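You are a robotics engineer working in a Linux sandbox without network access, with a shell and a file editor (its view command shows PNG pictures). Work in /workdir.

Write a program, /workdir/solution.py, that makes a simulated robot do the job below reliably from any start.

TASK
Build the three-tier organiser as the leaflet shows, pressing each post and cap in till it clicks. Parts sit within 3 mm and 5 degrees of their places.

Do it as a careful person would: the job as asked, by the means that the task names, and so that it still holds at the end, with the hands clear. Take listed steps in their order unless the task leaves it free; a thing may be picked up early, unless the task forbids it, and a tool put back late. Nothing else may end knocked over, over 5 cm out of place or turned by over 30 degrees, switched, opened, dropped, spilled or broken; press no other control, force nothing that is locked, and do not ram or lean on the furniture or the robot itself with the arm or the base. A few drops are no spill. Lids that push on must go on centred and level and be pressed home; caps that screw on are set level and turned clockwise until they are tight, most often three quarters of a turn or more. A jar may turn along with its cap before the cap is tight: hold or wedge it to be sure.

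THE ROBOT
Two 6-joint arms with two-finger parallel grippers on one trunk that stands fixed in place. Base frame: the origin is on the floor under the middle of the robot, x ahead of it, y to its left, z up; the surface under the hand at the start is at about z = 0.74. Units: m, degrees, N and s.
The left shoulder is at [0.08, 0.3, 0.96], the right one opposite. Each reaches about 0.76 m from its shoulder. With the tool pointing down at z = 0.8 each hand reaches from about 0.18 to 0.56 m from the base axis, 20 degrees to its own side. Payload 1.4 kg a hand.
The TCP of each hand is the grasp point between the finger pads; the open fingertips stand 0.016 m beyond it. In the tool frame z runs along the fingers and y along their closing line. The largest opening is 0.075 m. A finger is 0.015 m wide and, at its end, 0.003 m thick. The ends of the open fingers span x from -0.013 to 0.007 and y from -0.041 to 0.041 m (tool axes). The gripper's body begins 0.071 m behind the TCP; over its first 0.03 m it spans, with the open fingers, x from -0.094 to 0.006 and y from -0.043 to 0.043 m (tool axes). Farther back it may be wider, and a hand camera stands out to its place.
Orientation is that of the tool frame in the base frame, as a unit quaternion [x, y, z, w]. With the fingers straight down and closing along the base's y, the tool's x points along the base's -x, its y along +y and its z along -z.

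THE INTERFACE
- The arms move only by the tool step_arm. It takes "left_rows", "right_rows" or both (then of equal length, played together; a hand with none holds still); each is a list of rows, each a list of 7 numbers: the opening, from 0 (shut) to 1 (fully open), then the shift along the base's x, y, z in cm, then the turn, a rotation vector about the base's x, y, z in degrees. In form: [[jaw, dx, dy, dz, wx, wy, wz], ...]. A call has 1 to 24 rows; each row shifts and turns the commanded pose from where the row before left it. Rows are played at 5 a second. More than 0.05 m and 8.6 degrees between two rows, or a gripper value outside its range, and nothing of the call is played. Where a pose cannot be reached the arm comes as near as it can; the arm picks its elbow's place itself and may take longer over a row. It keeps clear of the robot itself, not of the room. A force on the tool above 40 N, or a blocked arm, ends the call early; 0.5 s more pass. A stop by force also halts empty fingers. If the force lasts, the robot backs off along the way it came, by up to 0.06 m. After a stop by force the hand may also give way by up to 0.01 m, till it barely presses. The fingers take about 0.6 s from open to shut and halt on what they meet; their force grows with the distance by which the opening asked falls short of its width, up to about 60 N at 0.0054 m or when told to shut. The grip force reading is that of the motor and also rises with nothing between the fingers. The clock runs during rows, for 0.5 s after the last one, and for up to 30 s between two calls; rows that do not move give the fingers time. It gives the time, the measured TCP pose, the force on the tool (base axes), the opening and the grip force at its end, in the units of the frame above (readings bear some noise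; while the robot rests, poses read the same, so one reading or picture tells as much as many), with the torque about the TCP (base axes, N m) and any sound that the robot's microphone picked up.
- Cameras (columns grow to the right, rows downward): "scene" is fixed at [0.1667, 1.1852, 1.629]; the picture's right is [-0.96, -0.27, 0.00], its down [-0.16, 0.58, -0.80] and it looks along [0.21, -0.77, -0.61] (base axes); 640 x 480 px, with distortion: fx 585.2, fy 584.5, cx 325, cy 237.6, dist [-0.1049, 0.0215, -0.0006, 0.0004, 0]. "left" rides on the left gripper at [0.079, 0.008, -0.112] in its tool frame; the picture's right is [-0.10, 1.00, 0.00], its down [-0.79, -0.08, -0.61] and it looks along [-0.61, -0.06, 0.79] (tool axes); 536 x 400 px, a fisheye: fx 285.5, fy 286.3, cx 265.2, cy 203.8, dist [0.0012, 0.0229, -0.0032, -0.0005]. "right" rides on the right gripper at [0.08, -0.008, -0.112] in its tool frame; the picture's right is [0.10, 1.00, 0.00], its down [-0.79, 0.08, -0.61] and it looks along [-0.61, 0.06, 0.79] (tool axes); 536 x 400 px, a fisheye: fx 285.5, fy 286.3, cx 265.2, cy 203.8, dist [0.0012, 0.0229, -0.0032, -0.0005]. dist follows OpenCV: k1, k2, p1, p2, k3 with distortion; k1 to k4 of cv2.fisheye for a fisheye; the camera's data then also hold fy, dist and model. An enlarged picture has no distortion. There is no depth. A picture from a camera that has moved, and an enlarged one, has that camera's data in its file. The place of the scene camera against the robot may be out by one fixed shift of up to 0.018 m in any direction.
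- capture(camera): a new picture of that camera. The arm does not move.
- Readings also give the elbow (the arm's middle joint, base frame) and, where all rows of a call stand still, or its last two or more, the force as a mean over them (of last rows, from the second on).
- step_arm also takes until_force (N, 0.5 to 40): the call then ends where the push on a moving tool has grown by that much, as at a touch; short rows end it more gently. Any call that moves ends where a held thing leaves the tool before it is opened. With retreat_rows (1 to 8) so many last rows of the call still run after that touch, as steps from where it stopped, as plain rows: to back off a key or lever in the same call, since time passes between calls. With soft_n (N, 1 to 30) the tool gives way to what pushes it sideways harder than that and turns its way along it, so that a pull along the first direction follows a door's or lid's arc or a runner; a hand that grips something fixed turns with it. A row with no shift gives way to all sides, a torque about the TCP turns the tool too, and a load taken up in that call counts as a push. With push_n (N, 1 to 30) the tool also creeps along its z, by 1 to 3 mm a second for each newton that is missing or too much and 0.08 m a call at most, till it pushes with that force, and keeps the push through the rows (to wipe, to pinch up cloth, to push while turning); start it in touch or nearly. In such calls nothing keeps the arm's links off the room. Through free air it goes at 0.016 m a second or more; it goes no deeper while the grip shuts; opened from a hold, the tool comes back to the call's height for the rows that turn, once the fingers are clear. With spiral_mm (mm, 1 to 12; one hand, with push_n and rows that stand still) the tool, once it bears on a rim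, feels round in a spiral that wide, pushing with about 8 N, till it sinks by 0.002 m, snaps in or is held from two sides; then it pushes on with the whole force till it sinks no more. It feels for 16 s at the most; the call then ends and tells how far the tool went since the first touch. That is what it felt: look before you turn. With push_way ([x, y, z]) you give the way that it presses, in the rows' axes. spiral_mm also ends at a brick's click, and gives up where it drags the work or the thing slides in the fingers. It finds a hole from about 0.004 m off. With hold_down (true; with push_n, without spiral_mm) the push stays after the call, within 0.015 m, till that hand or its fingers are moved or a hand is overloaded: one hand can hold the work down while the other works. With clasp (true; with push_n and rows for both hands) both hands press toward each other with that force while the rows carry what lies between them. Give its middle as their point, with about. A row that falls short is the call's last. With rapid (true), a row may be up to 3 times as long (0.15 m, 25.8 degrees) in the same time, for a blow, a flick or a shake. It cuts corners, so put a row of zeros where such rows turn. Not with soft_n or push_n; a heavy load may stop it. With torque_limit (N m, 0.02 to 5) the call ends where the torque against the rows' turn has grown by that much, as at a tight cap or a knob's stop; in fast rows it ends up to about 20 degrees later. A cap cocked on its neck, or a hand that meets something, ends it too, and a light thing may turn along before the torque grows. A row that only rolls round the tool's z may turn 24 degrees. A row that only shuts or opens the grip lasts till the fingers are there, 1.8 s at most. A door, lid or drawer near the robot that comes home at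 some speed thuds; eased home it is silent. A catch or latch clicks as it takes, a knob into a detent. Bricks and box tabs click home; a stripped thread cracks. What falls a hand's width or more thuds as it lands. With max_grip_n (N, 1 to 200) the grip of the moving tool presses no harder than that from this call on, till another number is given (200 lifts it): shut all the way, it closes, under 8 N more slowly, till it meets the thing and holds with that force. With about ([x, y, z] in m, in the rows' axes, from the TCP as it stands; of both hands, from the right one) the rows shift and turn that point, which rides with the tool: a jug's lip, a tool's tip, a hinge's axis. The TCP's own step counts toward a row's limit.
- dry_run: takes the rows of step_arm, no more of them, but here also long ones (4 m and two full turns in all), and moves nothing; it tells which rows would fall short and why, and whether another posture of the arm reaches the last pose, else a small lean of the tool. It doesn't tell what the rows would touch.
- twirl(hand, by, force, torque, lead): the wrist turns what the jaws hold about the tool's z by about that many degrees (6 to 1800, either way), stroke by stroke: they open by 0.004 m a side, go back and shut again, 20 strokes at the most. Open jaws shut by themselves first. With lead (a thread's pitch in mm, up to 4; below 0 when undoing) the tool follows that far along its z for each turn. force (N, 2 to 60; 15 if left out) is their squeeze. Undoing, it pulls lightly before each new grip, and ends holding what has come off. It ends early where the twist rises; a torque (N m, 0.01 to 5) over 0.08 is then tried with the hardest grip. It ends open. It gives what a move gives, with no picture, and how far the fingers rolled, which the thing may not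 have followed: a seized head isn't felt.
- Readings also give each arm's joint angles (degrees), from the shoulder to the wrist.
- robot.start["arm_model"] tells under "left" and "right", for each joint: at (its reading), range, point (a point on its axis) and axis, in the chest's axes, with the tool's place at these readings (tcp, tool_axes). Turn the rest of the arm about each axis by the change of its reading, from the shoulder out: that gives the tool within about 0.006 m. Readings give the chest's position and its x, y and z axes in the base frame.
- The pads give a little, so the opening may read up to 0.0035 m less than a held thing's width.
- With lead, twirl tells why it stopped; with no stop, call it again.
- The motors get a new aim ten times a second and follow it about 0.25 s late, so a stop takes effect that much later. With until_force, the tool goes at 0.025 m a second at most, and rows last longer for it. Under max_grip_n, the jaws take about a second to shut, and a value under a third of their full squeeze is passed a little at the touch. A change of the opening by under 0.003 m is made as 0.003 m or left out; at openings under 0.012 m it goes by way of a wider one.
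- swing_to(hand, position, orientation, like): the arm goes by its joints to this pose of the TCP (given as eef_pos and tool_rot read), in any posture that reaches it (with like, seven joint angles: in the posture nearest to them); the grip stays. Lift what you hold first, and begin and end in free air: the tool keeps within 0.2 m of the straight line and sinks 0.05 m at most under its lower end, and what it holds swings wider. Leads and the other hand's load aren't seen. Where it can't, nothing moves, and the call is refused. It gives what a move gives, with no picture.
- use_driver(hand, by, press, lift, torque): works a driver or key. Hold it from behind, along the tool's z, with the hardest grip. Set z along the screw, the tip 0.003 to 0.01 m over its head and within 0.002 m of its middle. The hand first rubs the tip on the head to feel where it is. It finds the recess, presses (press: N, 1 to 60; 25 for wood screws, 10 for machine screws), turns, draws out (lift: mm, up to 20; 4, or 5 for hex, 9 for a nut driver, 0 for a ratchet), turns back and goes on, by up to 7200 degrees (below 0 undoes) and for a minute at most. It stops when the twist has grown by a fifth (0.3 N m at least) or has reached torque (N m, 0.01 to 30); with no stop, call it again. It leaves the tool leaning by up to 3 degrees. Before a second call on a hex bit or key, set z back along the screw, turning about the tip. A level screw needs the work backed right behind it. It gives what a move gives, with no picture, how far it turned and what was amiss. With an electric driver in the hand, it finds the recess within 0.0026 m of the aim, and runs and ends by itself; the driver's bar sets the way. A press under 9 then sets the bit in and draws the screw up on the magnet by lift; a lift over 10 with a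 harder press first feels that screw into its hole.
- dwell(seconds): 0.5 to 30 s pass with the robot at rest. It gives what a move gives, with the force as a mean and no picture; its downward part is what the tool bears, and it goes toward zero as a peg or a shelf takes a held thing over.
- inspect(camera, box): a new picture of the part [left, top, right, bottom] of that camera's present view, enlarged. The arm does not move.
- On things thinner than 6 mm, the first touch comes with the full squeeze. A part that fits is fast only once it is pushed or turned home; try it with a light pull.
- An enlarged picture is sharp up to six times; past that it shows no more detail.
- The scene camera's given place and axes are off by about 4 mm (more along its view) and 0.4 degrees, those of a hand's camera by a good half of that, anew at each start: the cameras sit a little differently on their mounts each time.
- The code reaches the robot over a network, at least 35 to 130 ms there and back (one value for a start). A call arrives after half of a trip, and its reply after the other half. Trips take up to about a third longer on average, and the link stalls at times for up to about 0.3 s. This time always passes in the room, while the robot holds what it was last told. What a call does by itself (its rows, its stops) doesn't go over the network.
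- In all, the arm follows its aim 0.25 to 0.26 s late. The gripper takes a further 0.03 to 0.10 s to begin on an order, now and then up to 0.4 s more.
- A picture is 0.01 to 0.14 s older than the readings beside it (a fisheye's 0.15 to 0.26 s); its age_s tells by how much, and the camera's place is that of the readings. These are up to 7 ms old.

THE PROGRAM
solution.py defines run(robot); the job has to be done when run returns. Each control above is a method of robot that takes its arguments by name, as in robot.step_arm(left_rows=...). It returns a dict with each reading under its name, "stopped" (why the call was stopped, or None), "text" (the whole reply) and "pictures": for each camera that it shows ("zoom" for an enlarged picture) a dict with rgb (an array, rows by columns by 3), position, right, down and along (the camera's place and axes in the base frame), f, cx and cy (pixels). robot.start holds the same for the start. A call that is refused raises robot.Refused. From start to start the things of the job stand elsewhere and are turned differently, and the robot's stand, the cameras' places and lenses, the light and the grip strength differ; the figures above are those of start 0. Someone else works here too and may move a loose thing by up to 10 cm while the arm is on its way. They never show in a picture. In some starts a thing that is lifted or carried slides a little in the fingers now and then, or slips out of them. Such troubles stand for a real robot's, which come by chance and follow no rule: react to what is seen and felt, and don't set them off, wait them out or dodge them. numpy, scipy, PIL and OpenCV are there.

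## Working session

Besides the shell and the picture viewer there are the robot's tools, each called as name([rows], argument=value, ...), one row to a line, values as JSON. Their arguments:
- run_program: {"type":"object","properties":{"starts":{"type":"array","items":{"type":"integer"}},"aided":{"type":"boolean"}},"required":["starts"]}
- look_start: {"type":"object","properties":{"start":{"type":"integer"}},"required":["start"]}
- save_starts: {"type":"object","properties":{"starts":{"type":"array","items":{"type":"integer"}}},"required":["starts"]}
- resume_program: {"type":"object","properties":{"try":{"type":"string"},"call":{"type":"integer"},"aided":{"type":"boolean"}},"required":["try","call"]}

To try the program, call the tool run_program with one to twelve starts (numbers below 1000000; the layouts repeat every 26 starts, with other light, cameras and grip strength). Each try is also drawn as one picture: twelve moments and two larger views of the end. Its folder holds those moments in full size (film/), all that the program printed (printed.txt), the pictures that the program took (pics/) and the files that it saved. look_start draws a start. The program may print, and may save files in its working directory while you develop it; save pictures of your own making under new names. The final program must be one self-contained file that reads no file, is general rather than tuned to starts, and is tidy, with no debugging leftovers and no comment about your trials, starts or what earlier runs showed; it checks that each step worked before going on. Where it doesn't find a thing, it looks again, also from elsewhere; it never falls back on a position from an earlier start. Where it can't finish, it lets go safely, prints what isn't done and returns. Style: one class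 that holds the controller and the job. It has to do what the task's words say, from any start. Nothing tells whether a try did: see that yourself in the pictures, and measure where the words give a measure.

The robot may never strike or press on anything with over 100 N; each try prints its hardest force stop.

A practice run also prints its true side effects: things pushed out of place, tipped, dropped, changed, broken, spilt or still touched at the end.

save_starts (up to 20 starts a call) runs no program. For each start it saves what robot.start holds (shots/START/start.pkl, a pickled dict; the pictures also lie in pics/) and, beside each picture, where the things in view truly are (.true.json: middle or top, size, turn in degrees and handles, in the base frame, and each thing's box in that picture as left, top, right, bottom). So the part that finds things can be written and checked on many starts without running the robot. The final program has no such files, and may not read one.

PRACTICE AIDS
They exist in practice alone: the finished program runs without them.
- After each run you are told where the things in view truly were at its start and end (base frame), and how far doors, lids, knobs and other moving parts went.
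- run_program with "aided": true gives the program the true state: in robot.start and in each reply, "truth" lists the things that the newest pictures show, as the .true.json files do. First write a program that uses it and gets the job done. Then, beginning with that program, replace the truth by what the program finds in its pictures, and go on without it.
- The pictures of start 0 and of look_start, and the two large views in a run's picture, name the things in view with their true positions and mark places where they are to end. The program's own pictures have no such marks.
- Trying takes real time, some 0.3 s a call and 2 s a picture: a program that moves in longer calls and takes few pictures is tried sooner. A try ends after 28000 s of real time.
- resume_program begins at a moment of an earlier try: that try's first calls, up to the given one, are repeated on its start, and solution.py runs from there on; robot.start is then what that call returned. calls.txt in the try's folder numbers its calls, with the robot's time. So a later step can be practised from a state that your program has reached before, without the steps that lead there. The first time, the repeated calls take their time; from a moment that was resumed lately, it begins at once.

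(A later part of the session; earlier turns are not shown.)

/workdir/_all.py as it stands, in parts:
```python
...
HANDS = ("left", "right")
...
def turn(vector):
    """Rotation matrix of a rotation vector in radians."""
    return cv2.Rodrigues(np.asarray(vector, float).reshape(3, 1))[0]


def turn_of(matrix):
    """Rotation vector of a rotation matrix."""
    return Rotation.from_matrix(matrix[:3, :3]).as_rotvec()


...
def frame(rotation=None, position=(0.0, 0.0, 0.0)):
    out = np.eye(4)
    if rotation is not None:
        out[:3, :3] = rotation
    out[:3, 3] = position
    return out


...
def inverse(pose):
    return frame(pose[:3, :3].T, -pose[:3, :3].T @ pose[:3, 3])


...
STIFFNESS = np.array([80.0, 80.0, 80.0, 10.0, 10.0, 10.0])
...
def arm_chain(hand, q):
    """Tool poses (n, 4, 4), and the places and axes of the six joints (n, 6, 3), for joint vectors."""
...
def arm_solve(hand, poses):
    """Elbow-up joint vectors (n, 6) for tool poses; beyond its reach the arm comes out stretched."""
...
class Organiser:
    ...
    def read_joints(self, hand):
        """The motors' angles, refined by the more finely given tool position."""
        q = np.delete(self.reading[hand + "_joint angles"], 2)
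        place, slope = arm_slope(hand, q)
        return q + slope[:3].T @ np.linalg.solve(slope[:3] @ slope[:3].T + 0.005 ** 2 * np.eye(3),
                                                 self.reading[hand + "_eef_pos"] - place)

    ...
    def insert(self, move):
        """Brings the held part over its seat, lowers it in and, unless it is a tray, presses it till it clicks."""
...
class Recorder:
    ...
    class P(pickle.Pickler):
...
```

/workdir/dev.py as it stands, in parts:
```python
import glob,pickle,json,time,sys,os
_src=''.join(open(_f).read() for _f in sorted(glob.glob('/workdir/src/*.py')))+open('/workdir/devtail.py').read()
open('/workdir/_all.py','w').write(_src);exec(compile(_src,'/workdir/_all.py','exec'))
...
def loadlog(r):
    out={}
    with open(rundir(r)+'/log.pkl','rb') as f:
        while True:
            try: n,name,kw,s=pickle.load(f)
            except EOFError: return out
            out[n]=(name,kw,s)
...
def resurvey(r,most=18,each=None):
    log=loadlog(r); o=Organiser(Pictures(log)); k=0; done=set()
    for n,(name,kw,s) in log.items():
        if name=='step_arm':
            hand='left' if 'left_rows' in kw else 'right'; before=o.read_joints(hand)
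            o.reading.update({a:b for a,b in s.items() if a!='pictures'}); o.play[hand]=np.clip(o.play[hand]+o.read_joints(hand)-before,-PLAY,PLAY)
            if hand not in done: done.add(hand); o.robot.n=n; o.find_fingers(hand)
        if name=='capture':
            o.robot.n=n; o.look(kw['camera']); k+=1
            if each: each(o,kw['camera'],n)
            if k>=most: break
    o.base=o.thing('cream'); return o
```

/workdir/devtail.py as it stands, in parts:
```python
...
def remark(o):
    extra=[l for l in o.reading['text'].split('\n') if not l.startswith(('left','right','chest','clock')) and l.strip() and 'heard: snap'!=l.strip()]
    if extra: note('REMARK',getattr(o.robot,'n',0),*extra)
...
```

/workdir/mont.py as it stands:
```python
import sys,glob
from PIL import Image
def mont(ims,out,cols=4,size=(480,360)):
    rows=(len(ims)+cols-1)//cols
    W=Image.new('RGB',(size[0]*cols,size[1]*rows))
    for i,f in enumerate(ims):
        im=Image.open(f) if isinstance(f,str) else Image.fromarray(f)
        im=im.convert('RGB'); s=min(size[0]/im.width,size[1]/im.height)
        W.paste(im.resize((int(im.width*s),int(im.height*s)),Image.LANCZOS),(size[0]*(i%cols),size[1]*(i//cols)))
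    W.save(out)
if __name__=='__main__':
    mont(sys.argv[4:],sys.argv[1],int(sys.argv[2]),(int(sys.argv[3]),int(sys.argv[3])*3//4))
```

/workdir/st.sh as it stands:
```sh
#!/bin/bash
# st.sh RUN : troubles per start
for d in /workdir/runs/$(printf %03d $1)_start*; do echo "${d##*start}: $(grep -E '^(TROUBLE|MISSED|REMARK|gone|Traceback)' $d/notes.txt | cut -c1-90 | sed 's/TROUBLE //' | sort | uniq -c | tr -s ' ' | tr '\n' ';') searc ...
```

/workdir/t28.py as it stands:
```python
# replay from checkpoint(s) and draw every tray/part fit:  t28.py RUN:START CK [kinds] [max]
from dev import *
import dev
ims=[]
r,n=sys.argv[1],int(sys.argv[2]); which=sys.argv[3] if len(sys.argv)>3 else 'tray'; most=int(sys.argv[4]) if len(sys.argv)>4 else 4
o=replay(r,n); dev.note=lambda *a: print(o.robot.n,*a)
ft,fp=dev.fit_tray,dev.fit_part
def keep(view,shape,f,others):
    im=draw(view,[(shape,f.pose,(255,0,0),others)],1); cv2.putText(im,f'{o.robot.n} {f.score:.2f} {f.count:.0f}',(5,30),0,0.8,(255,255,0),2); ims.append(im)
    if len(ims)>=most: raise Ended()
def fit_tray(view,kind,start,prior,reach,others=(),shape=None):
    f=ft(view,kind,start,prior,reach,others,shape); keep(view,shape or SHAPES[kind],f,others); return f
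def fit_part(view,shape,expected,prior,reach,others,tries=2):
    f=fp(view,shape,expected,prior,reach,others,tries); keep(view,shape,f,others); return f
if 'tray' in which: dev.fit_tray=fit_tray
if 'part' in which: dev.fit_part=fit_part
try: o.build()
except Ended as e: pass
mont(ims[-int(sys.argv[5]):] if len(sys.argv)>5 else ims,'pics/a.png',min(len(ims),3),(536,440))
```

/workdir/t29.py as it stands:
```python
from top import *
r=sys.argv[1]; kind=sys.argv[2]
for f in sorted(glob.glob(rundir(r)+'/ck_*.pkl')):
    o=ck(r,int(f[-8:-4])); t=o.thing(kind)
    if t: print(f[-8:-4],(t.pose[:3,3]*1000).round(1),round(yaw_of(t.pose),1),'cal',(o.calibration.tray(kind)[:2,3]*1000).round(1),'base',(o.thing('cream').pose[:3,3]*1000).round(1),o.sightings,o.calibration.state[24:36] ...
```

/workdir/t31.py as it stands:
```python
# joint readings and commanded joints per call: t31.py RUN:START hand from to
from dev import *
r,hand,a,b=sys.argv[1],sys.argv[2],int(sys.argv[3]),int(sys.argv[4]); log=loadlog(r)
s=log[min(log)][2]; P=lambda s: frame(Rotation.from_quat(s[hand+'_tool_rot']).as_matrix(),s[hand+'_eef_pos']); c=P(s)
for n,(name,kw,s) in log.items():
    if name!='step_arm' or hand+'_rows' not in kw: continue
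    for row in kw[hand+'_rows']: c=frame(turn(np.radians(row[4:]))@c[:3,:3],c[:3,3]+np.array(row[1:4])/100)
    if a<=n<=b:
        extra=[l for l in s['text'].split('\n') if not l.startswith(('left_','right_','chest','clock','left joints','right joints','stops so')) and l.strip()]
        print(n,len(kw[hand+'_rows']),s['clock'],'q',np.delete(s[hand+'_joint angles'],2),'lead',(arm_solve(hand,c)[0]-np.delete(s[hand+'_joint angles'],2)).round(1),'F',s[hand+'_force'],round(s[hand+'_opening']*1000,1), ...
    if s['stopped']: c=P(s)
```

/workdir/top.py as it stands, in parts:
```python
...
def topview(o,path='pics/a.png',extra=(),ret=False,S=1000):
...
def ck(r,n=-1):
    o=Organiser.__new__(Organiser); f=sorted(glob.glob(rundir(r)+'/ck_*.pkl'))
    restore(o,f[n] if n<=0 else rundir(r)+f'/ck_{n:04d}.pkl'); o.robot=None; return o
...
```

```bash
cd /workdir && python3 - <<'E'
from dev import *
log=loadlog('26:43')
for n in (200,209,213):
    print([l for l in log[n][2]['text'].split('\n') if 'out of reach' in l])
for n in (198,199,200,206):
    print(np.round(log[n][1]['right_rows'],2)[:5])
E
grep -h "out of reach" runs/02[5-6]*/notes.txt | head; python3 - <<'E'
import sys; sys.path.insert(0,'/workdir')
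from dev import *
for d in sorted(glob.glob('/workdir/runs/02[1256]_*')):
    a,b=d.split('/')[-1].split('_start')
    log=loadlog(f'{a}:{b}'); out=[]
    for n,(name,kw,s) in log.items():
        for l in s.get('text','').split('\n'):
            if 'out of reach' in l or 'leant' in l:
                h='left' if 'left_rows' in kw else 'right'
                out.append((n,l[l.find('(')+8:][:50] if 'reach' in l else l,np.delete(s[h+'_joint angles'],2).round().tolist()))
    if out: print(a,b,len(out),out[:3])
E
```

```text
["right hand out of reach, approached as far as the arm can: row 2 (row 2: the arm would meet the robot's body; short by 0.011 m and 2.0 degrees)"]
["right hand out of reach, approached as far as the arm can: row 1 (row 1: the arm can't take that pose from this posture; short by 0.02 m and 4.0 degrees)"]
['right hand out of reach, approached as far as the arm can: row 1 (row 1: joint 4 at its end (1 is at the shoulder); short by 0.012 m and 0.0 degrees)']
[[ 0.   -0.43 -0.72 -0.82 -2.    1.48 -0.05]
 [ 0.   -0.45 -0.74 -0.79 -1.99  1.49 -0.06]
 [ 0.    0.    0.    0.    0.    0.    0.  ]]
[[ 0.   -0.5  -0.83 -0.91 -2.07  1.2  -0.07]
 [ 0.   -0.52 -0.86 -0.87 -2.07  1.2  -0.07]
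 [ 0.   -0.53 -0.88 -0.83 -2.08  1.2  -0.06]
 [ 0.   -0.55 -0.9  -0.79 -2.08  1.19 -0.05]
 [ 0.    0.    0.    0.    0.    0.    0.  ]]
[[ 0.   -0.47 -0.76 -0.62 -1.76  1.08 -0.02]
 [ 0.   -0.48 -0.78 -0.59 -1.76  1.08 -0.02]
 [ 0.   -0.49 -0.79 -0.55 -1.76  1.08 -0.02]
 [ 0.    0.    0.    0.    0.    0.    0.  ]]
[[ 0.    0.7   1.1   0.08  2.24 -1.43 -0.03]
 [ 0.    0.7   1.11  0.13  2.24 -1.42 -0.02]
 [ 0.    0.7   1.11  0.19  2.24 -1.42 -0.02]
 [ 0.    0.7   1.11  0.25  2.25 -1.42 -0.02]
 [ 0.    0.69  1.1   0.3   2.25 -1.41 -0.01]]
026 43 45 [(200, "the arm would meet the robot's body; short by 0.01", [56.0, 23.0, 140.0, -36.0, 90.0, 3.0]), (201, "the arm would meet the robot's body; short by 0.01", [56.0, 23.0, 140.0, -36.0, 90.0, 3.0]), (202, "the arm would meet the robot's body; short by 0.01", [56.0, 23.0, 140.0, -36.0, 90.0, 3.0])]
026 47 4 [(553, "the arm can't take that pose from this posture; sh", [-21.0, 57.0, 66.0, 29.0, 96.0, 2.0]), (1631, "the arm can't take that pose from this posture; sh", [-15.0, 55.0, 70.0, 23.0, 88.0, -14.0]), (1826, "the arm can't take that pose from this posture; sh", [-14.0, 59.0, 61.0, 31.0, 92.0, -11.0])]
```

```bash
cd /workdir && sed -i 's/|REMARK|gone|Traceback)/|REMARK [a-z]|gone|Traceback)/' st.sh && sed -i "s/if not l.startswith(('left','right','chest','clock')) and l.strip()/if not l.startswith(('left_','right_','left joints','right joints','chest','clock','stops so far')) and l.strip()/" devtail.py; grep -E "^(site|move|TROUBLE)" runs/026_start47/notes.txt | cut -c1-150 | head -32; grep -n -A32 -m1 "BUILD blue" runs/026_start47/notes.txt | cut -c1-150; python3 -c "
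from top import *
o=ck('26:47',0); cv2.imwrite('pics/a.png',cv2.resize(topview(o,ret=True)[:,:,::-1],(1000,567)))"
```

```text
site [ 0.45 -0.04] 90.0 3
move shift short left cost 2.8 beta 60 pick [ 33.  46.  93.  13. 101.  25.] place [-8. 51. 83. 15. 94. 10.]
move shift short left cost 5.2 beta 54 pick [ 29.  69.  50.  44.  53. -95.] place [  7.  50.  85.  22.  61. -51.]
move shift short right cost 5.8 beta -105 pick [22. 49. 85. 29. 94. 26.] place [  6.  61.  60.  56. 104.  95.]
move shift cream right cost 2.6 beta -41 pick [ 32.  62.  64.  13. 103.  22.] place [ 20.  22. 139. -23.  72. -16.]
move BUILD long right cost 1.0 beta -52 pick [ 48.  43. 108. -25.  89.   6.] place [ 20.  31. 124. -30.  89.   5.]
move BUILD long right cost 1.0 beta -52 pick [ 51.  49.  96. -18.  92.   8.] place [ 36.  44.  99. -18.  88.   4.]
move BUILD long right cost 1.0 beta -52 pick [ 51.  56.  81. -12.  86.   2.] place [ 44.  32. 123. -30.  88.   3.]
move BUILD long right cost 1.2 beta -52 pick [54. 65. 63. -3. 88.  4.] place [ 34.  19. 144. -32. 114.  27.]
move BUILD green left cost 2.1 beta -24 pick [  4.  65.  52.  46. 109.  57.] place [ 29.  56.  42.  66.  69. -56.]
TROUBLE the left arm cannot follow that line
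TROUBLE there is no room to put the green tray down
move BUILD green left cost 1.8 beta -24 pick [ 11.  66.  51.  42. 105.  43.] place [ 36.  32.  85.  46.  70. -49.]
move BUILD short left cost 1.5 beta 48 pick [ -8.  46. 100.  -9.  96.  10.] place [ 58.  36.  85.  60. 136. -82.]
move BUILD short right cost 1.5 beta 54 pick [ -4.  63.  60.  59.  53. -96.] place [ 50.  36.  92.  68. 139. -64.]
move BUILD short left cost 1.7 beta 48 pick [  5.  50.  90.  14.  56. -50.] place [ 48.  47.  67.  57. 137. -96.]
move BUILD short right cost 2.1 beta 54 pick [-20.  67.  51.  68. 121. 109.] place [-1. 46. 74. 59. 34. 91.]
move BUILD blue right cost 1.9 beta -24 pick [-8. 71. 41. 41. 90.  8.] place [25. 17. 87. 51. 97. 26.]
TROUBLE the right arm cannot follow that line
move BUILD blue right cost 1.2 beta -24 pick [-24.  64.  56.  34.  87.   1.] place [24. 20. 83. 52. 97. 25.]
TROUBLE the blue tray does not go into its seat
move BUILD blue right cost 1.8 beta -24 pick [ 4. 56. 71. 26. 85. -2.] place [ 44.  49.  36.  75. 104.  46.]
TROUBLE the right arm cannot follow that line
move BUILD blue right cost 1.2 beta -24 pick [-9. 64. 57. 33. 90.  8.] place [24. 20. 83. 53. 98. 27.]
TROUBLE the blue tray does not go into its seat
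move BUILD blue right cost 1.1 beta -24 pick [-9. 65. 53. 36. 91.  9.] place [23. 23. 79. 54. 98. 27.]
TROUBLE the blue tray does not go into its seat
move BUILD blue right cost 1.7 beta -24 pick [-17.  68.  46.  41.  78. -20.] place [25. 18. 86. 52. 98. 29.]
TROUBLE the blue tray does not go into its seat
move BUILD blue right cost 1.4 beta -24 pick [-19.  64.  55.  34.  86.  -1.] place [25. 18. 86. 52. 99. 30.]
TROUBLE the blue tray does not go into its seat
move BUILD blue right cost 2.0 beta -24 pick [ 9. 61. 61. 31. 87.  2.] place [ 44.  50.  34.  76. 105.  48.]
233:move BUILD blue right cost 1.9 beta -24 pick [-8. 71. 41. 41. 90.  8.] place [25. 17. 87. 51. 97. 26.]
234-sight blue 0.73 504 [6.47 0.31 2.02]
235-sight blue 0.73 486 [2.19 2.45 0.62]
236-settled [ 0.08 -0.31  1.24]
237-width 0.0025 50.9
238-TROUBLE the right arm cannot follow that line
239-[ck 544 t=776] blue
240-load blue 0.64 333 [-3.17 -0.03 -2.53] [ 0.07 -0.64 -0.19]
241-sight blue 0.56 373 [ 9.61  6.88 -0.63]
242-move BUILD blue right cost 1.2 beta -24 pick [-24.  64.  56.  34.  87.   1.] place [24. 20. 83. 52. 97. 25.]
243-sight blue 0.76 536 [ 0.35 -0.87 -1.28]
244-sight blue 0.73 464 [-0.19  0.27 -0.15]
245-settled [-2.1   1.13 -3.72]
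246-width 0.0025 51.0
247-load blue 0.66 336 [-0.73  0.03  0.13] [ 0.1  -0.98 -0.12]
248-load blue 0.57 291 [ 0.02 -0.   -0.18] [ 0.09  0.1  -0.07]
249-sight cream 0.68 612 [-0.64  0.97  1.02]
250-load blue 0.58 294 [ 0.07 -0.   -0.03] [-0.03 -0.04  0.02]
251-entry [ 0.67  0.42 15.72]
252-load blue 0.57 289 [-0.11  0.08 -0.  ] [ 0.12  0.08 -0.02]
253-height [ 1.43 10.39  6.32 -2.64] [-3.48 -2.39]
254-MISSED
255-load blue 0.56 287 [ 0.08 -0.08 -0.05] [-0.03  0.02  0.03]
256-sight cream 0.7 628 [ 0.88 -0.35 -0.15]
257-load blue 0.57 288 [-0.06  0.02  0.14] [-0.13 -0.01 -0.02]
258-entry [ 0.07  0.06 11.74]
259-load blue 0.58 292 [-0.01  0.05 -0.07] [ 0.13  0.11 -0.05]
260-height [ 1.67 10.11  6.09 -2.35] [-4.44 -1.42]
261-MISSED
262-load blue 0.56 287 [-0.02 -0.04 -0.01] [-0.06  0.03  0.05]
263-sight cream 0.69 630 [-0.01 -0.56 -0.46]
264-load blue 0.58 293 [ 0.06 -0.01 -0.12] [0.03 0.   0.01]
265-entry [ 1.7  -0.38 13.31]
```

```bash
cd /workdir && grep -n -A14 -m1 "shift cream" runs/026_start47/notes.txt | cut -c1-150; grep -n "^\[ck" runs/026_start47/notes.txt | sed -n '15,19p' | tr '\n' ' '; python3 t31.py 26:47 right 560 585 | cut -c1-170; python3 t28.py 26:47 544 tray 14 6 > /dev/null
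```

```text
69:move shift cream right cost 2.6 beta -41 pick [ 32.  62.  64.  13. 103.  22.] place [ 20.  22. 139. -23.  72. -16.]
70-sight cream 0.74 454 [ 0.44  2.45 -3.94]
71-sight cream 0.66 374 [ 0.49 -0.87  0.71]
72-settled [1.22 0.95 1.3 ]
73-width 0.0208 51.0
74-load cream 0.6 189 [ 0.48 -0.1   0.47] [-0.04 -0.08  0.12]
75-load cream 0.6 183 [-1.12  0.2   1.03] [0.34 4.29 0.14]
76-sight cream 0.72 466 [ 0.09  0.47 -0.92]
77-[ck 179 t=271] long
78-move BUILD long right cost 1.0 beta -52 pick [ 48.  43. 108. -25.  89.   6.] place [ 20.  31. 124. -30.  89.   5.]
79-relocate long [0.73] 122 [-3.04 -3.24  3.19]
80-relocate long [0.68] 117 [-0.22 -0.26  0.27]
81-settled [ 0.01 -0.17  0.13]
82-width 0.018 51.6
83-load long 0.54 55 [ 0.67  0.03 -0.99] [ 0.17 -1.9  -0.23]
218:[ck 497 t=710] short 232:[ck 530 t=758] blue 239:[ck 544 t=776] blue 291:[ck 680 t=968] blue 303:[ck 712 t=1010] blue 560 3 799.4 q [-24.4  59.   56.9  36.8  86.1   2.5] lead [ 2.1  5.5 -9.9  7.9  6.5 -0.8] F [-2.2, 0.9, -0.1] 21.5
561 2 800.4 q [-23.9  58.9  57.8  34.8  87.3   2.7] lead [ 1.9  3.5 -8.3  6.7  6.2 -0.7] F [2.5, -2.2, -0.4] 21.5
562 2 801.4 q [-24.1  58.9  56.9  36.5  87.3   2.7] lead [  1.8   5.8 -10.6   8.6   6.2  -1. ] F [-3.7, 1.2, -0.2] 21.5
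564 3 802.7 q [-23.9  61.2  56.3  36.3  87.5   2.4] lead [  2.1   5.4 -10.2   7.2   6.3  -1.2] F [-3.3, 1.1, 0.4] 21.5
565 2 803.7 q [-24.   60.6  56.6  35.3  87.4   2.4] lead [ 1.9  2.9 -9.2  7.1  6.3 -1. ] F [4.2, -1.6, -1.8] 21.5
566 2 804.7 q [-24.   62.1  56.7  34.   87.5   2.5] lead [ 1.8  5.  -9.4  7.6  6.4 -1.1] F [-6.6, 3.1, 1.4] 21.5
567 2 805.6 q [-24.   63.   56.6  33.4  87.6   2.6] lead [ 1.8  5.2 -9.2  7.4  6.3 -1.1] F [0.8, 0.4, 1.1] 21.5
568 2 806.6 q [-24.   64.   56.5  33.7  87.5   2.3] lead [ 1.8  4.7 -9.1  7.3  5.8 -1.4] F [-1.7, 1.6, -0.1] 21.5
569 3 808.0 q [-24.1  64.1  56.5  33.7  87.5   2.1] lead [ 1.9  4.6 -9.1  7.3  5.8 -1.2] F [-4.3, 2.8, 0.9] 2.5
570 8 810.2 q [-24.1  59.9  53.4  41.7  87.5   2.2] lead [  1.8   3.1 -11.1   8.2   5.7  -1.1] F [3.6, -1.7, -1.7] 2.5
572 24 815.9 q [ 32.4  26.6  64.   64.7 101.6  32.6] lead [  1.1   8.1 -13.   10.4   3.7  -0. ] F [2.3, 0.8, 1.5] 2.5
573 2 816.9 q [ 33.4  27.6  64.   65.2 102.   33.3] lead [  1.2   7.9 -12.9  10.4   3.5  -0.1] F [0.7, -1.0, -1.1] 2.5
576 10 820.3 q [24.1 19.8 76.4 58.7 97.3 25.9] lead [ 1.   4.6 -9.5  7.1  2.9 -0.7] F [5.5, 2.3, 1.2] 2.5
577 3 821.5 q [23.9 21.3 77.7 57.7 96.9 26.3] lead [ 1.1  6.2 -9.4  7.3  2.8 -0.4] F [0.3, 0.8, 0.3] 2.5
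578 2 822.5 q [23.9 20.7 77.3 59.3 96.4 25.6] lead [ 1.3  4.1 -9.9  7.9  3.  -0.7] F [1.7, 1.4, -1.7] 2.5
579 2 823.5 q [23.9 20.8 77.4 58.7 96.5 25.6] lead [  1.3   5.3 -10.1   7.    3.4  -0.5] F [-1.2, 0.4, -1.2] 2.5
581 2 824.6 q [23.9 20.8 78.5 56.9 96.5 25.6] lead [ 1.3  5.4 -8.7  6.7  3.5 -0.5] F [1.4, 0.7, 0.8] 2.5
582 2 825.5 q [23.9 20.8 79.1 56.9 96.5 26.3] lead [ 1.3  5.4 -9.1  7.6  3.5 -0.4] F [-0.5, -0.4, -1.1] 2.5
583 2 826.5 q [23.9 20.7 80.6 54.9 96.5 25.8] lead [ 1.3  3.8 -8.1  6.4  3.5 -0.8] F [2.4, 1.4, 0.6] 2.5
584 5 828.0 q [24.2 20.  82.6 53.4 96.8 25.9] lead [ 1.6  4.2 -8.2  6.1  4.2 -0.2] F [3.2, 0.8, 0.6] 2.5
585 10 830.6 q [23.  15.8 90.3 46.9 94.6 26.1] lead [ 1.2  5.7 -5.5  8.   3.6 -0.9] F [2.6, 1.6, 7.6] 2.5Traceback (most recent call last):
  File "/workdir/t28.py", line 19, in <module>
    mont(ims[-int(sys.argv[5]):] if len(sys.argv)>5 else ims,'pics/a.png',min(len(ims),3),(536,440))
    ~~~~^^^^^^^^^^^^^^^^^^^^^^^^^^^^^^^^^^^^^^^^^^^^^^^^^^^^^^^^^^^^^^^^^^^^^^^^^^^^^^^^^^^^^^^^^^^^
  File "/workdir/mont.py", line 4, in mont
    rows=(len(ims)+cols-1)//cols
         ~~~~~~~~~~~~~~~~~^^~~~~
ZeroDivisionError: integer division or modulo by zero
```

```bash
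cd /workdir && python3 t29.py 26:47 cream | cut -c1-50 | awk '{printf "%s | ", $0} END {print ""}' | tr -s ' ' | cut -c1-1500; python3 t31.py 26:47 right 541 554 | cut -c1-290
```

```text
0089 [682.1 40.4 748. ] 53.3 cal [682.1 40.4] ba | 0110 [682.1 40.4 748. ] 53.3 cal [682.1 40.4] ba | 0135 [682.1 40.4 748. ] 53.3 cal [682.1 40.4] ba | 0157 [682.1 40.4 748. ] 53.3 cal [682.1 40.4] ba | 0179 [450. -44.5 747.6] 90.4 cal [450. -44.6] ba | 0210 [450.6 -44.7 747.6] 90.3 cal [450.3 -44.6] ba | 0243 [451.6 -42.9 748.2] 90.0 cal [451.7 -43.3] ba | 0279 [451.1 -43.9 748. ] 90.3 cal [451.3 -43.7] ba | 0312 [449.4 -45.1 748. ] 90.5 cal [449.6 -44.5] ba | 0346 [453.9 -45. 748. ] 90.4 cal [453.4 -44.9] ba | 0348 [453.9 -45. 748. ] 90.4 cal [453.4 -44.9] ba | 0394 [454.8 -46. 747.9] 90.2 cal [454.2 -45.4] ba | 0430 [451.7 -45.2 748. ] 90.6 cal [452.2 -45.2] ba | 0464 [450.7 -44.2 748. ] 90.9 cal [451.4 -44.1] ba | 0497 [452.4 -46.4 747. ] 90.6 cal [452.4 -45.7] ba | 0530 [453.5 -45.6 748. ] 90.7 cal [453.3 -45.5] ba | 0544 [453.5 -45.6 748. ] 90.7 cal [453.2 -45.5] ba | 0680 [454.4 -45.3 748.1] 89.4 cal [453.6 -45. ] ba | 0712 [454.6 -45.3 748.3] 89.6 cal [453.7 -45. ] ba | 0869 [454.3 -45.3 748.3] 89.1 cal [453.9 -44.9] ba | 1024 [453.7 -44.8 748. ] 89.4 cal [454. -44.8] ba | 1157 [453.8 -44.4 747.9] 89.1 cal [453.9 -44.9] ba | 1296 [454.1 -45.1 747.7] 89.1 cal [453.8 -44.9] ba | 1330 [454.5 -45.3 748.1] 88.9 cal [453.8 -44.9] ba | 1475 [453.6 -45. 748.1] 88.7 cal [453.8 -45. ] ba | 1621 [454.3 -45.3 748.2] 88.8 cal [453.8 -45. ] ba | 1774 [465. -49.4 747.7] 94.6 cal [465. -49.4] ba | 1812 [465. -49. 748.] 94.4 cal [465. -49.] base [4 | 1894 [524.7 -24.1 748.9] 127.3 ca
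541 2 772.9 q [-7.8 75.2 31.  47.2 90.1  8.7] lead [ 0.1  3.  -3.9  1.4  0.1 -0.1] F [-3.4, -1.6, 1.2] 22.1
542 2 773.9 q [-7.8 75.8 31.4 46.1 90.1  8.6] lead [ 0.   3.1 -4.2  1.9  0.1  0.1] F [0.8, -0.4, 0.7] 22.1
543 2 774.9 q [-8.  75.8 31.5 46.1 90.   8.6] lead [ 0.2  2.8 -3.9  1.8  0.2 -0.1] F [5.3, 0.0, 0.4] 22.1
544 3 776.2 q [-7.8 76.  31.8 45.9 90.1  8.6] lead [-0.   2.6 -4.2  2.   0.1 -0.1] F [-5.4, 0.4, 1.2] 2.5
545 2 777.2 q [-7.8 75.7 31.6 47.1 90.2  8.8] lead [-0.  -0.4 -3.6  1.5  0.  -0.3] F [-1.2, 0.7, -2.7] 2.5
546 6 779.0 q [-7.7 75.4 26.2 54.  90.2  8.8] lead [-0.1  2.7 -5.6  2.5  0.1 -0. ] F [-3.0, 0.7, 0.1] 2.5
547 18 783.5 q [-20.9  54.9  59.8  39.5 100.4   0.6] lead [-0.2  1.1 -0.8 -1.   0.4 -0.3] F [0.8, -0.7, 0.5] 2.5
549 5 785.2 q [-21.   57.   63.7  33.   98.9   1.1] lead [-0.2  1.5  0.  -0.7  0.2 -0.1] F [-0.4, 0.7, 2.6] 2.5
550 2 786.2 q [-20.9  56.7  63.6  33.4  99.1   1.2] lead [-0.1 -0.4 -1.6  1.6  1.6 -0.3] F [-2.9, -0.4, -1.5] 2.5
551 2 787.1 q [-20.9  56.8  63.5  33.9  99.2   1.5] lead [-0.1  0.7 -1.6  1.6  1.9 -0.5] F [-1.6, 0.6, 0.8] 2.5
552 5 788.7 q [-21.   57.   66.4  29.1  98.9   1.4] lead [ 0.4  2.  -0.5  0.9  2.5 -1.1] F [-1.8, 0.0, 4.6] 3.3
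553 3 791.0 q [-21.1  56.8  66.4  29.1  95.8   2.2] lead [ 0.5  2.2 -0.5  0.9  5.6 -1.9] F [1.1, -0.2, -0.1] 21.5 right hand out of reach, approached as far as the arm can: row 1 (row 1: the arm can't take that pos
554 2 792.0 q [-22.8  53.5  71.9  25.3  91.2   2.6] lead [ 1.6  1.9 -6.8  5.9  5.4 -0.7] F [5.0, -2.6, -0.8] 21.5
```

```bash
cd /workdir && python3 - <<'E'
from dev import *
log=loadlog('26:47')
for n in (552,553,554): print(n,np.round(log[n][1]['right_rows'],2).tolist()[:3],[l for l in log[n][2]['text'].split('\n') if not l.startswith(('left','chest','right_'))],log[n][2]['right_eef_pos'],log[n][2]['right_moment'])
for n in (1631,1826): print(n,np.round(log[n][1]['right_rows'],2).tolist()[:3],[l for l in log[n][2]['text'].split('\n') if 'reach' in l])
E
python3 t31.py 26:47 right 1629 1633 | cut -c1-150;  python3 t31.py 26:47 right 1824 1828 | cut -c1-150
```

```text
552 [[0.0, -0.19, 0.09, -1.79, 0.27, 0.31, 0.28], [0.0, -0.09, -0.03, -0.36, -0.24, 0.03, 0.06], [0.0, -0.09, -0.03, -0.36, -0.24, 0.03, 0.06]] ['clock: 788.7', "right joints allow a turn about the tool's z of: [120.0, -120.0]"] [0.5648, -0.5198, 0.7871] [0.83, -0.11, 0.05]
553 [[0.29, 0.0, 0.0, 0.0, 0.0, 0.0, 0.0], [0.29, 0.0, 0.0, 0.0, 0.0, 0.0, 0.0], [0.29, 0.0, 0.0, 0.0, 0.0, 0.0, 0.0]] ['clock: 791.0', "right hand out of reach, approached as far as the arm can: row 1 (row 1: the arm can't take that pose from this posture; short by 0.0 m and 6.0 degrees)", "right joints allow a turn about the tool's z of: [120.0, -120.0]"] [0.5686, -0.5126, 0.788] [0.05, 0.06, 0.03]
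554 [[0.29, 1.39, 0.45, 3.37, 3.37, -5.01, 0.19], [0.29, 0.0, 0.0, 0.0, 0.0, 0.0, 0.0]] ['clock: 792.0', "right joints allow a turn about the tool's z of: [110.0, -120.0]"] [0.5631, -0.5127, 0.7929] [-0.05, 0.07, -0.03]
1631 [[0.29, 0.0, 0.0, 0.0, 0.0, 0.0, 0.0], [0.29, 0.0, 0.0, 0.0, 0.0, 0.0, 0.0], [0.29, 0.0, 0.0, 0.0, 0.0, 0.0, 0.0]] ["right hand out of reach, approached as far as the arm can: row 1 (row 1: the arm can't take that pose from this posture; short by 0.0 m and 4.0 degrees)"]
1826 [[0.29, 0.0, 0.0, 0.0, 0.0, 0.0, 0.0], [0.29, 0.0, 0.0, 0.0, 0.0, 0.0, 0.0], [0.29, 0.0, 0.0, 0.0, 0.0, 0.0, 0.0]] ["right hand out of reach, approached as far as the arm can: row 1 (row 1: the arm can't take that pose from this posture; short by 0.0 m and 4.0 degrees)"]
1629 2 2278.5 q [-15.1  54.9  70.1  23.   89.8 -14.9] lead [ 2.5  3.  -2.9  3.6  8.1 -1.9] F [-7.1, 2.0, 3.7] 2.9
1630 2 2279.5 q [-14.7  55.1  69.7  23.3  89.9 -14.7] lead [ 2.8  3.2 -3.4  3.4  8.7 -1.4] F [-3.9, -0.4, 2.7] 2.9
1631 3 2281.3 q [-15.   55.   69.6  23.4  88.5 -14.5] lead [ 3.1  3.3 -3.3  3.3 10.1 -1.6] F [1.2, -0.5, -0.2] 21.6 right hand out of reach, approache
1632 2 2282.3 q [-15.5  53.   72.8  21.4  86.1 -14.4] lead [ 2.9  1.6 -7.1  7.   9.2 -1.3] F [4.0, -0.4, -2.0] 21.6
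1633 7 2284.2 q [-16.3  48.2  72.8  24.7  83.7 -14. ] lead [ 3.1  1.9 -8.   8.2  9.2 -1.6] F [1.1, 0.1, -1.4] 21.6
1824 2 2566.9 q [-13.9  59.3  60.9  30.4  93.2 -11.5] lead [  2.9   6.6 -10.2   9.9  10.9  -2.5] F [3.8, -1.2, 3.3] 3.0
1825 2 2567.9 q [-14.   59.3  60.8  30.5  93.2 -11.5] lead [  3.    6.5 -10.1   9.1  10.9  -2.6] F [2.2, -0.3, 4.4] 2.9
1826 3 2569.8 q [-14.1  59.1  60.7  30.8  91.7 -10.9] lead [  3.1   6.7 -10.    8.8  12.4  -3.2] F [0.9, -0.9, 0.3] 21.5 right hand out of reach, appr
1827 2 2570.7 q [-14.7  57.7  61.9  30.6  89.2 -10.3] lead [  3.6   5.3 -14.   12.3  11.9  -2.3] F [5.0, -1.5, -1.7] 21.5
1828 7 2572.7 q [-15.4  53.2  60.4  34.8  86.7  -9.4] lead [  3.7   6.6 -16.7  14.7  11.9  -2.6] F [5.4, -1.0, -1.5] 21.5
```

```bash
cd /workdir && cat > t32.py <<'E'
# command-tracking residual: lead + J^T W / K
from dev import *
def resid(r,hand):
    log=loadlog(r); s=log[min(log)][2]; P=lambda s: frame(Rotation.from_quat(s[hand+'_tool_rot']).as_matrix(),s[hand+'_eef_pos']); c=P(s); out=[]; stop=False
    for n,(name,kw,s) in log.items():
        if name!='step_arm' or hand+'_rows' not in kw: continue
        for row in kw[hand+'_rows']: c=frame(turn(np.radians(row[4:]))@c[:3,:3],c[:3,3]+np.array(row[1:4])/100)
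        if s['stopped']: c=P(s)
        q=np.delete(s[hand+'_joint angles'],2); T,pl,ax=arm_chain(hand,q); F=np.array(s[hand+'_force']); M=np.array(s[hand+'_moment'])
        tau=np.cross(ax[0],T[0,:3,3]-pl[0])@F+ax[0]@M
        est=arm_chain(hand,q-np.degrees(tau/STIFFNESS))[0][0]
        out.append((n,*(arm_solve(hand,c)[0]-q+np.degrees(tau/STIFFNESS)),*((c-est)[:3,3]*1000),*np.degrees(turn_of(c@inverse(est))),s[hand+'_opening']))
    return np.array(out)
if __name__=='__main__':
  for r in sys.argv[1:]:
    for hand in HANDS:
        a=resid(r,hand)
        for part in np.array_split(a,4): print(r,hand,int(part[0,0]),'joint',np.median(part[:,1:7],0).round(2),'sd',part[:,1:7].std(0).round(2),'cart',np.median(part[:,7:13],0).round(1))
E
python3 t32.py 26:39 26:46 26:28
```

```text
26:39 left 1 joint [ 0.02  0.24  0.17  0.48 -0.16 -0.09] sd [0.3  0.61 0.38 2.46 0.61 0.46] cart [-1.8  1.  -0.6  0.4  0.6 -0.1]
26:39 left 163 joint [-0.02  0.32  0.42  0.07 -0.21 -0.01] sd [0.28 0.76 0.61 4.12 0.81 0.38] cart [-2.5  1.3 -1.5  0.1  0.8  0.1]
26:39 left 295 joint [-0.15  0.34  0.65  0.02 -0.05  0.1 ] sd [0.52 0.72 0.42 2.87 0.88 0.87] cart [-2.   0.8 -4.   0.4  0.3  0.2]
26:39 left 429 joint [ 0.02  0.18  0.42 -0.86 -0.15 -0.03] sd [0.26 0.76 0.48 4.33 0.56 0.31] cart [-0.2  0.4 -1.8  0.2 -0.1 -0.2]
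26:39 right 2 joint [-0.01  0.28  0.18 -0.33  0.1   0.06] sd [0.24 0.73 0.47 3.24 0.73 0.47] cart [ 0.5  0.  -1.6 -0.2 -0.2 -0.2]
26:39 right 231 joint [-0.11  0.21  0.15  0.34  0.24 -0.17] sd [0.26 0.4  0.33 1.54 0.76 0.39] cart [-1.2 -1.5 -1.5 -0.5  0.2 -0.1]
26:39 right 361 joint [-0.06  0.31 -0.05  0.06 -0.06 -0.08] sd [0.2  0.7  0.5  3.32 0.85 0.39] cart [-2.2  0.8 -1.8  0.4  0.6 -0. ]
26:39 right 459 joint [-0.03  0.25 -0.3   0.84  0.17 -0.04] sd [0.21 0.71 0.49 3.37 0.51 0.32] cart [-3.7  0.4 -2.4 -0.4  0.9 -0.1]
26:46 left 1 joint [-0.02 -0.16 -0.21 -0.16  0.26 -0.13] sd [0.23 0.84 0.74 4.4  0.72 0.59] cart [ 2.2  0.7  2.   0.3 -0.6 -0.1]
26:46 left 163 joint [-0.06 -0.03 -0.47 -0.32 -0.11  0.13] sd [0.21 0.47 0.42 1.8  0.51 0.22] cart [ 3.3 -1.2  2.9 -0.4 -0.5  0.1]
26:46 left 221 joint [ 0.01  0.42 -0.42 -0.81  0.16  0.03] sd [0.23 0.73 0.69 3.4  0.72 0.46] cart [ 3.2 -2.8 -0.1 -0.6 -0.7  0.1]
26:46 left 543 joint [-0.    0.21 -0.53 -0.27 -0.05  0.12] sd [0.26 0.85 0.51 4.17 0.64 0.35] cart [ 2.3 -1.9 -0.  -0.5 -0.3  0.1]
26:46 right 2 joint [ 0.05  0.29 -0.33 -0.03  0.09  0.16] sd [0.23 0.76 0.5  2.66 0.8  0.39] cart [ 0.8  1.  -0.2 -0.1 -0.1 -0.2]
26:46 right 315 joint [ 0.12  0.64 -0.64  0.29  0.03  0.12] sd [0.33 0.82 0.73 3.01 0.9  0.58] cart [-0.2  1.  -2.8 -0.2  0.2 -0. ]
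26:46 right 413 joint [ 0.22  0.91 -0.67  1.   -0.1   0.19] sd [0.53 0.89 0.8  3.96 1.11 0.89] cart [-1.   1.8 -6.4  0.1  0.5  0. ]
26:46 right 509 joint [ 0.11  0.57 -0.62 -0.62 -0.05  0.14] sd [0.26 0.8  0.62 3.82 0.63 0.31] cart [ 5.6  1.9  0.3  0.2 -0.9  0.1]
26:28 left 1 joint [-0.08  0.4   0.17  0.22 -0.16  0.1 ] sd [0.25 0.79 0.46 3.04 0.83 0.53] cart [-1.5  2.  -2.6  0.6  0.6 -0.1]
26:28 left 181 joint [-0.35  0.45  0.19  0.91 -0.01  0.06] sd [0.32 0.68 0.56 2.56 0.9  0.56] cart [-1.2  4.4 -2.   0.9  0.8  0.2]
26:28 left 308 joint [-0.18  0.62  0.27  0.19 -0.09 -0.02] sd [0.26 0.94 0.81 5.12 0.71 0.82] cart [-1.8  3.  -3.5  0.5  0.4  0. ]
26:28 left 459 joint [-0.22  0.48  0.05  0.84 -0.06 -0.2 ] sd [0.26 0.72 0.59 3.41 0.63 0.47] cart [-1.8  1.8 -3.1  0.1  0.7  0. ]
26:28 right 2 joint [ 0.02  0.33 -0.18  0.63 -0.12  0.07] sd [0.28 0.86 0.47 3.64 0.79 0.39] cart [-1.5 -1.7 -0.5 -0.6  0.5  0.1]
26:28 right 214 joint [-0.13  0.38 -0.07  0.13 -0.2   0.02] sd [0.28 0.55 0.4  1.93 0.73 0.48] cart [ 0.6 -1.1 -1.1 -0.3  0.  -0. ]
26:28 right 401 joint [-0.09  0.51 -0.06  0.6   0.07 -0.08] sd [0.32 0.84 0.52 3.52 0.65 0.64] cart [-1.1 -0.8 -2.6 -0.2  0.3 -0.1]
26:28 right 584 joint [-0.11  0.25  0.21  0.37  0.09 -0.11] sd [0.18 0.67 0.47 3.64 0.57 0.26] cart [-1.4 -0.8 -2.3 -0.2  0.5 -0.1]
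```

```bash
cd /workdir && wc -l src/*.py && ls
```

```text
   190 src/a_base.py
   279 src/b_shapes.py
   189 src/c_vision.py
   107 src/d_calib.py
   177 src/e_world.py
   103 src/ee_grasps.py
   211 src/f_control.py
   334 src/g_see.py
    91 src/h_move.py
   207 src/i_plan.py
   127 src/j_handle.py
   222 src/k_build.py
  2237 total
_all.py
build.py
dev.py
devtail.py
ed.py
fr.py
fr2.py
fr3.py
fr4.py
fr5.py
fr6.py
mont.py
notes.txt
nt.sh
old
pics
plot.py
resume.txt
runs
shots
sim.py
solution.py
src
st.sh
start0
t1.py
t10.py
t11.py
t12.py
t13.py
t14.py
t15.py
t16.py
t17.py
t18.py
t19.py
t2.py
t20.py
t21.py
t22.py
t23.py
t24.py
t25.py
t26.py
t27.py
t28.py
t29.py
t3.py
t30.py
t31.py
t32.py
t4.py
t5.py
t6.py
t7.py
t8.py
t9.py
top.py
truth.py
x
zooms.pkl
```

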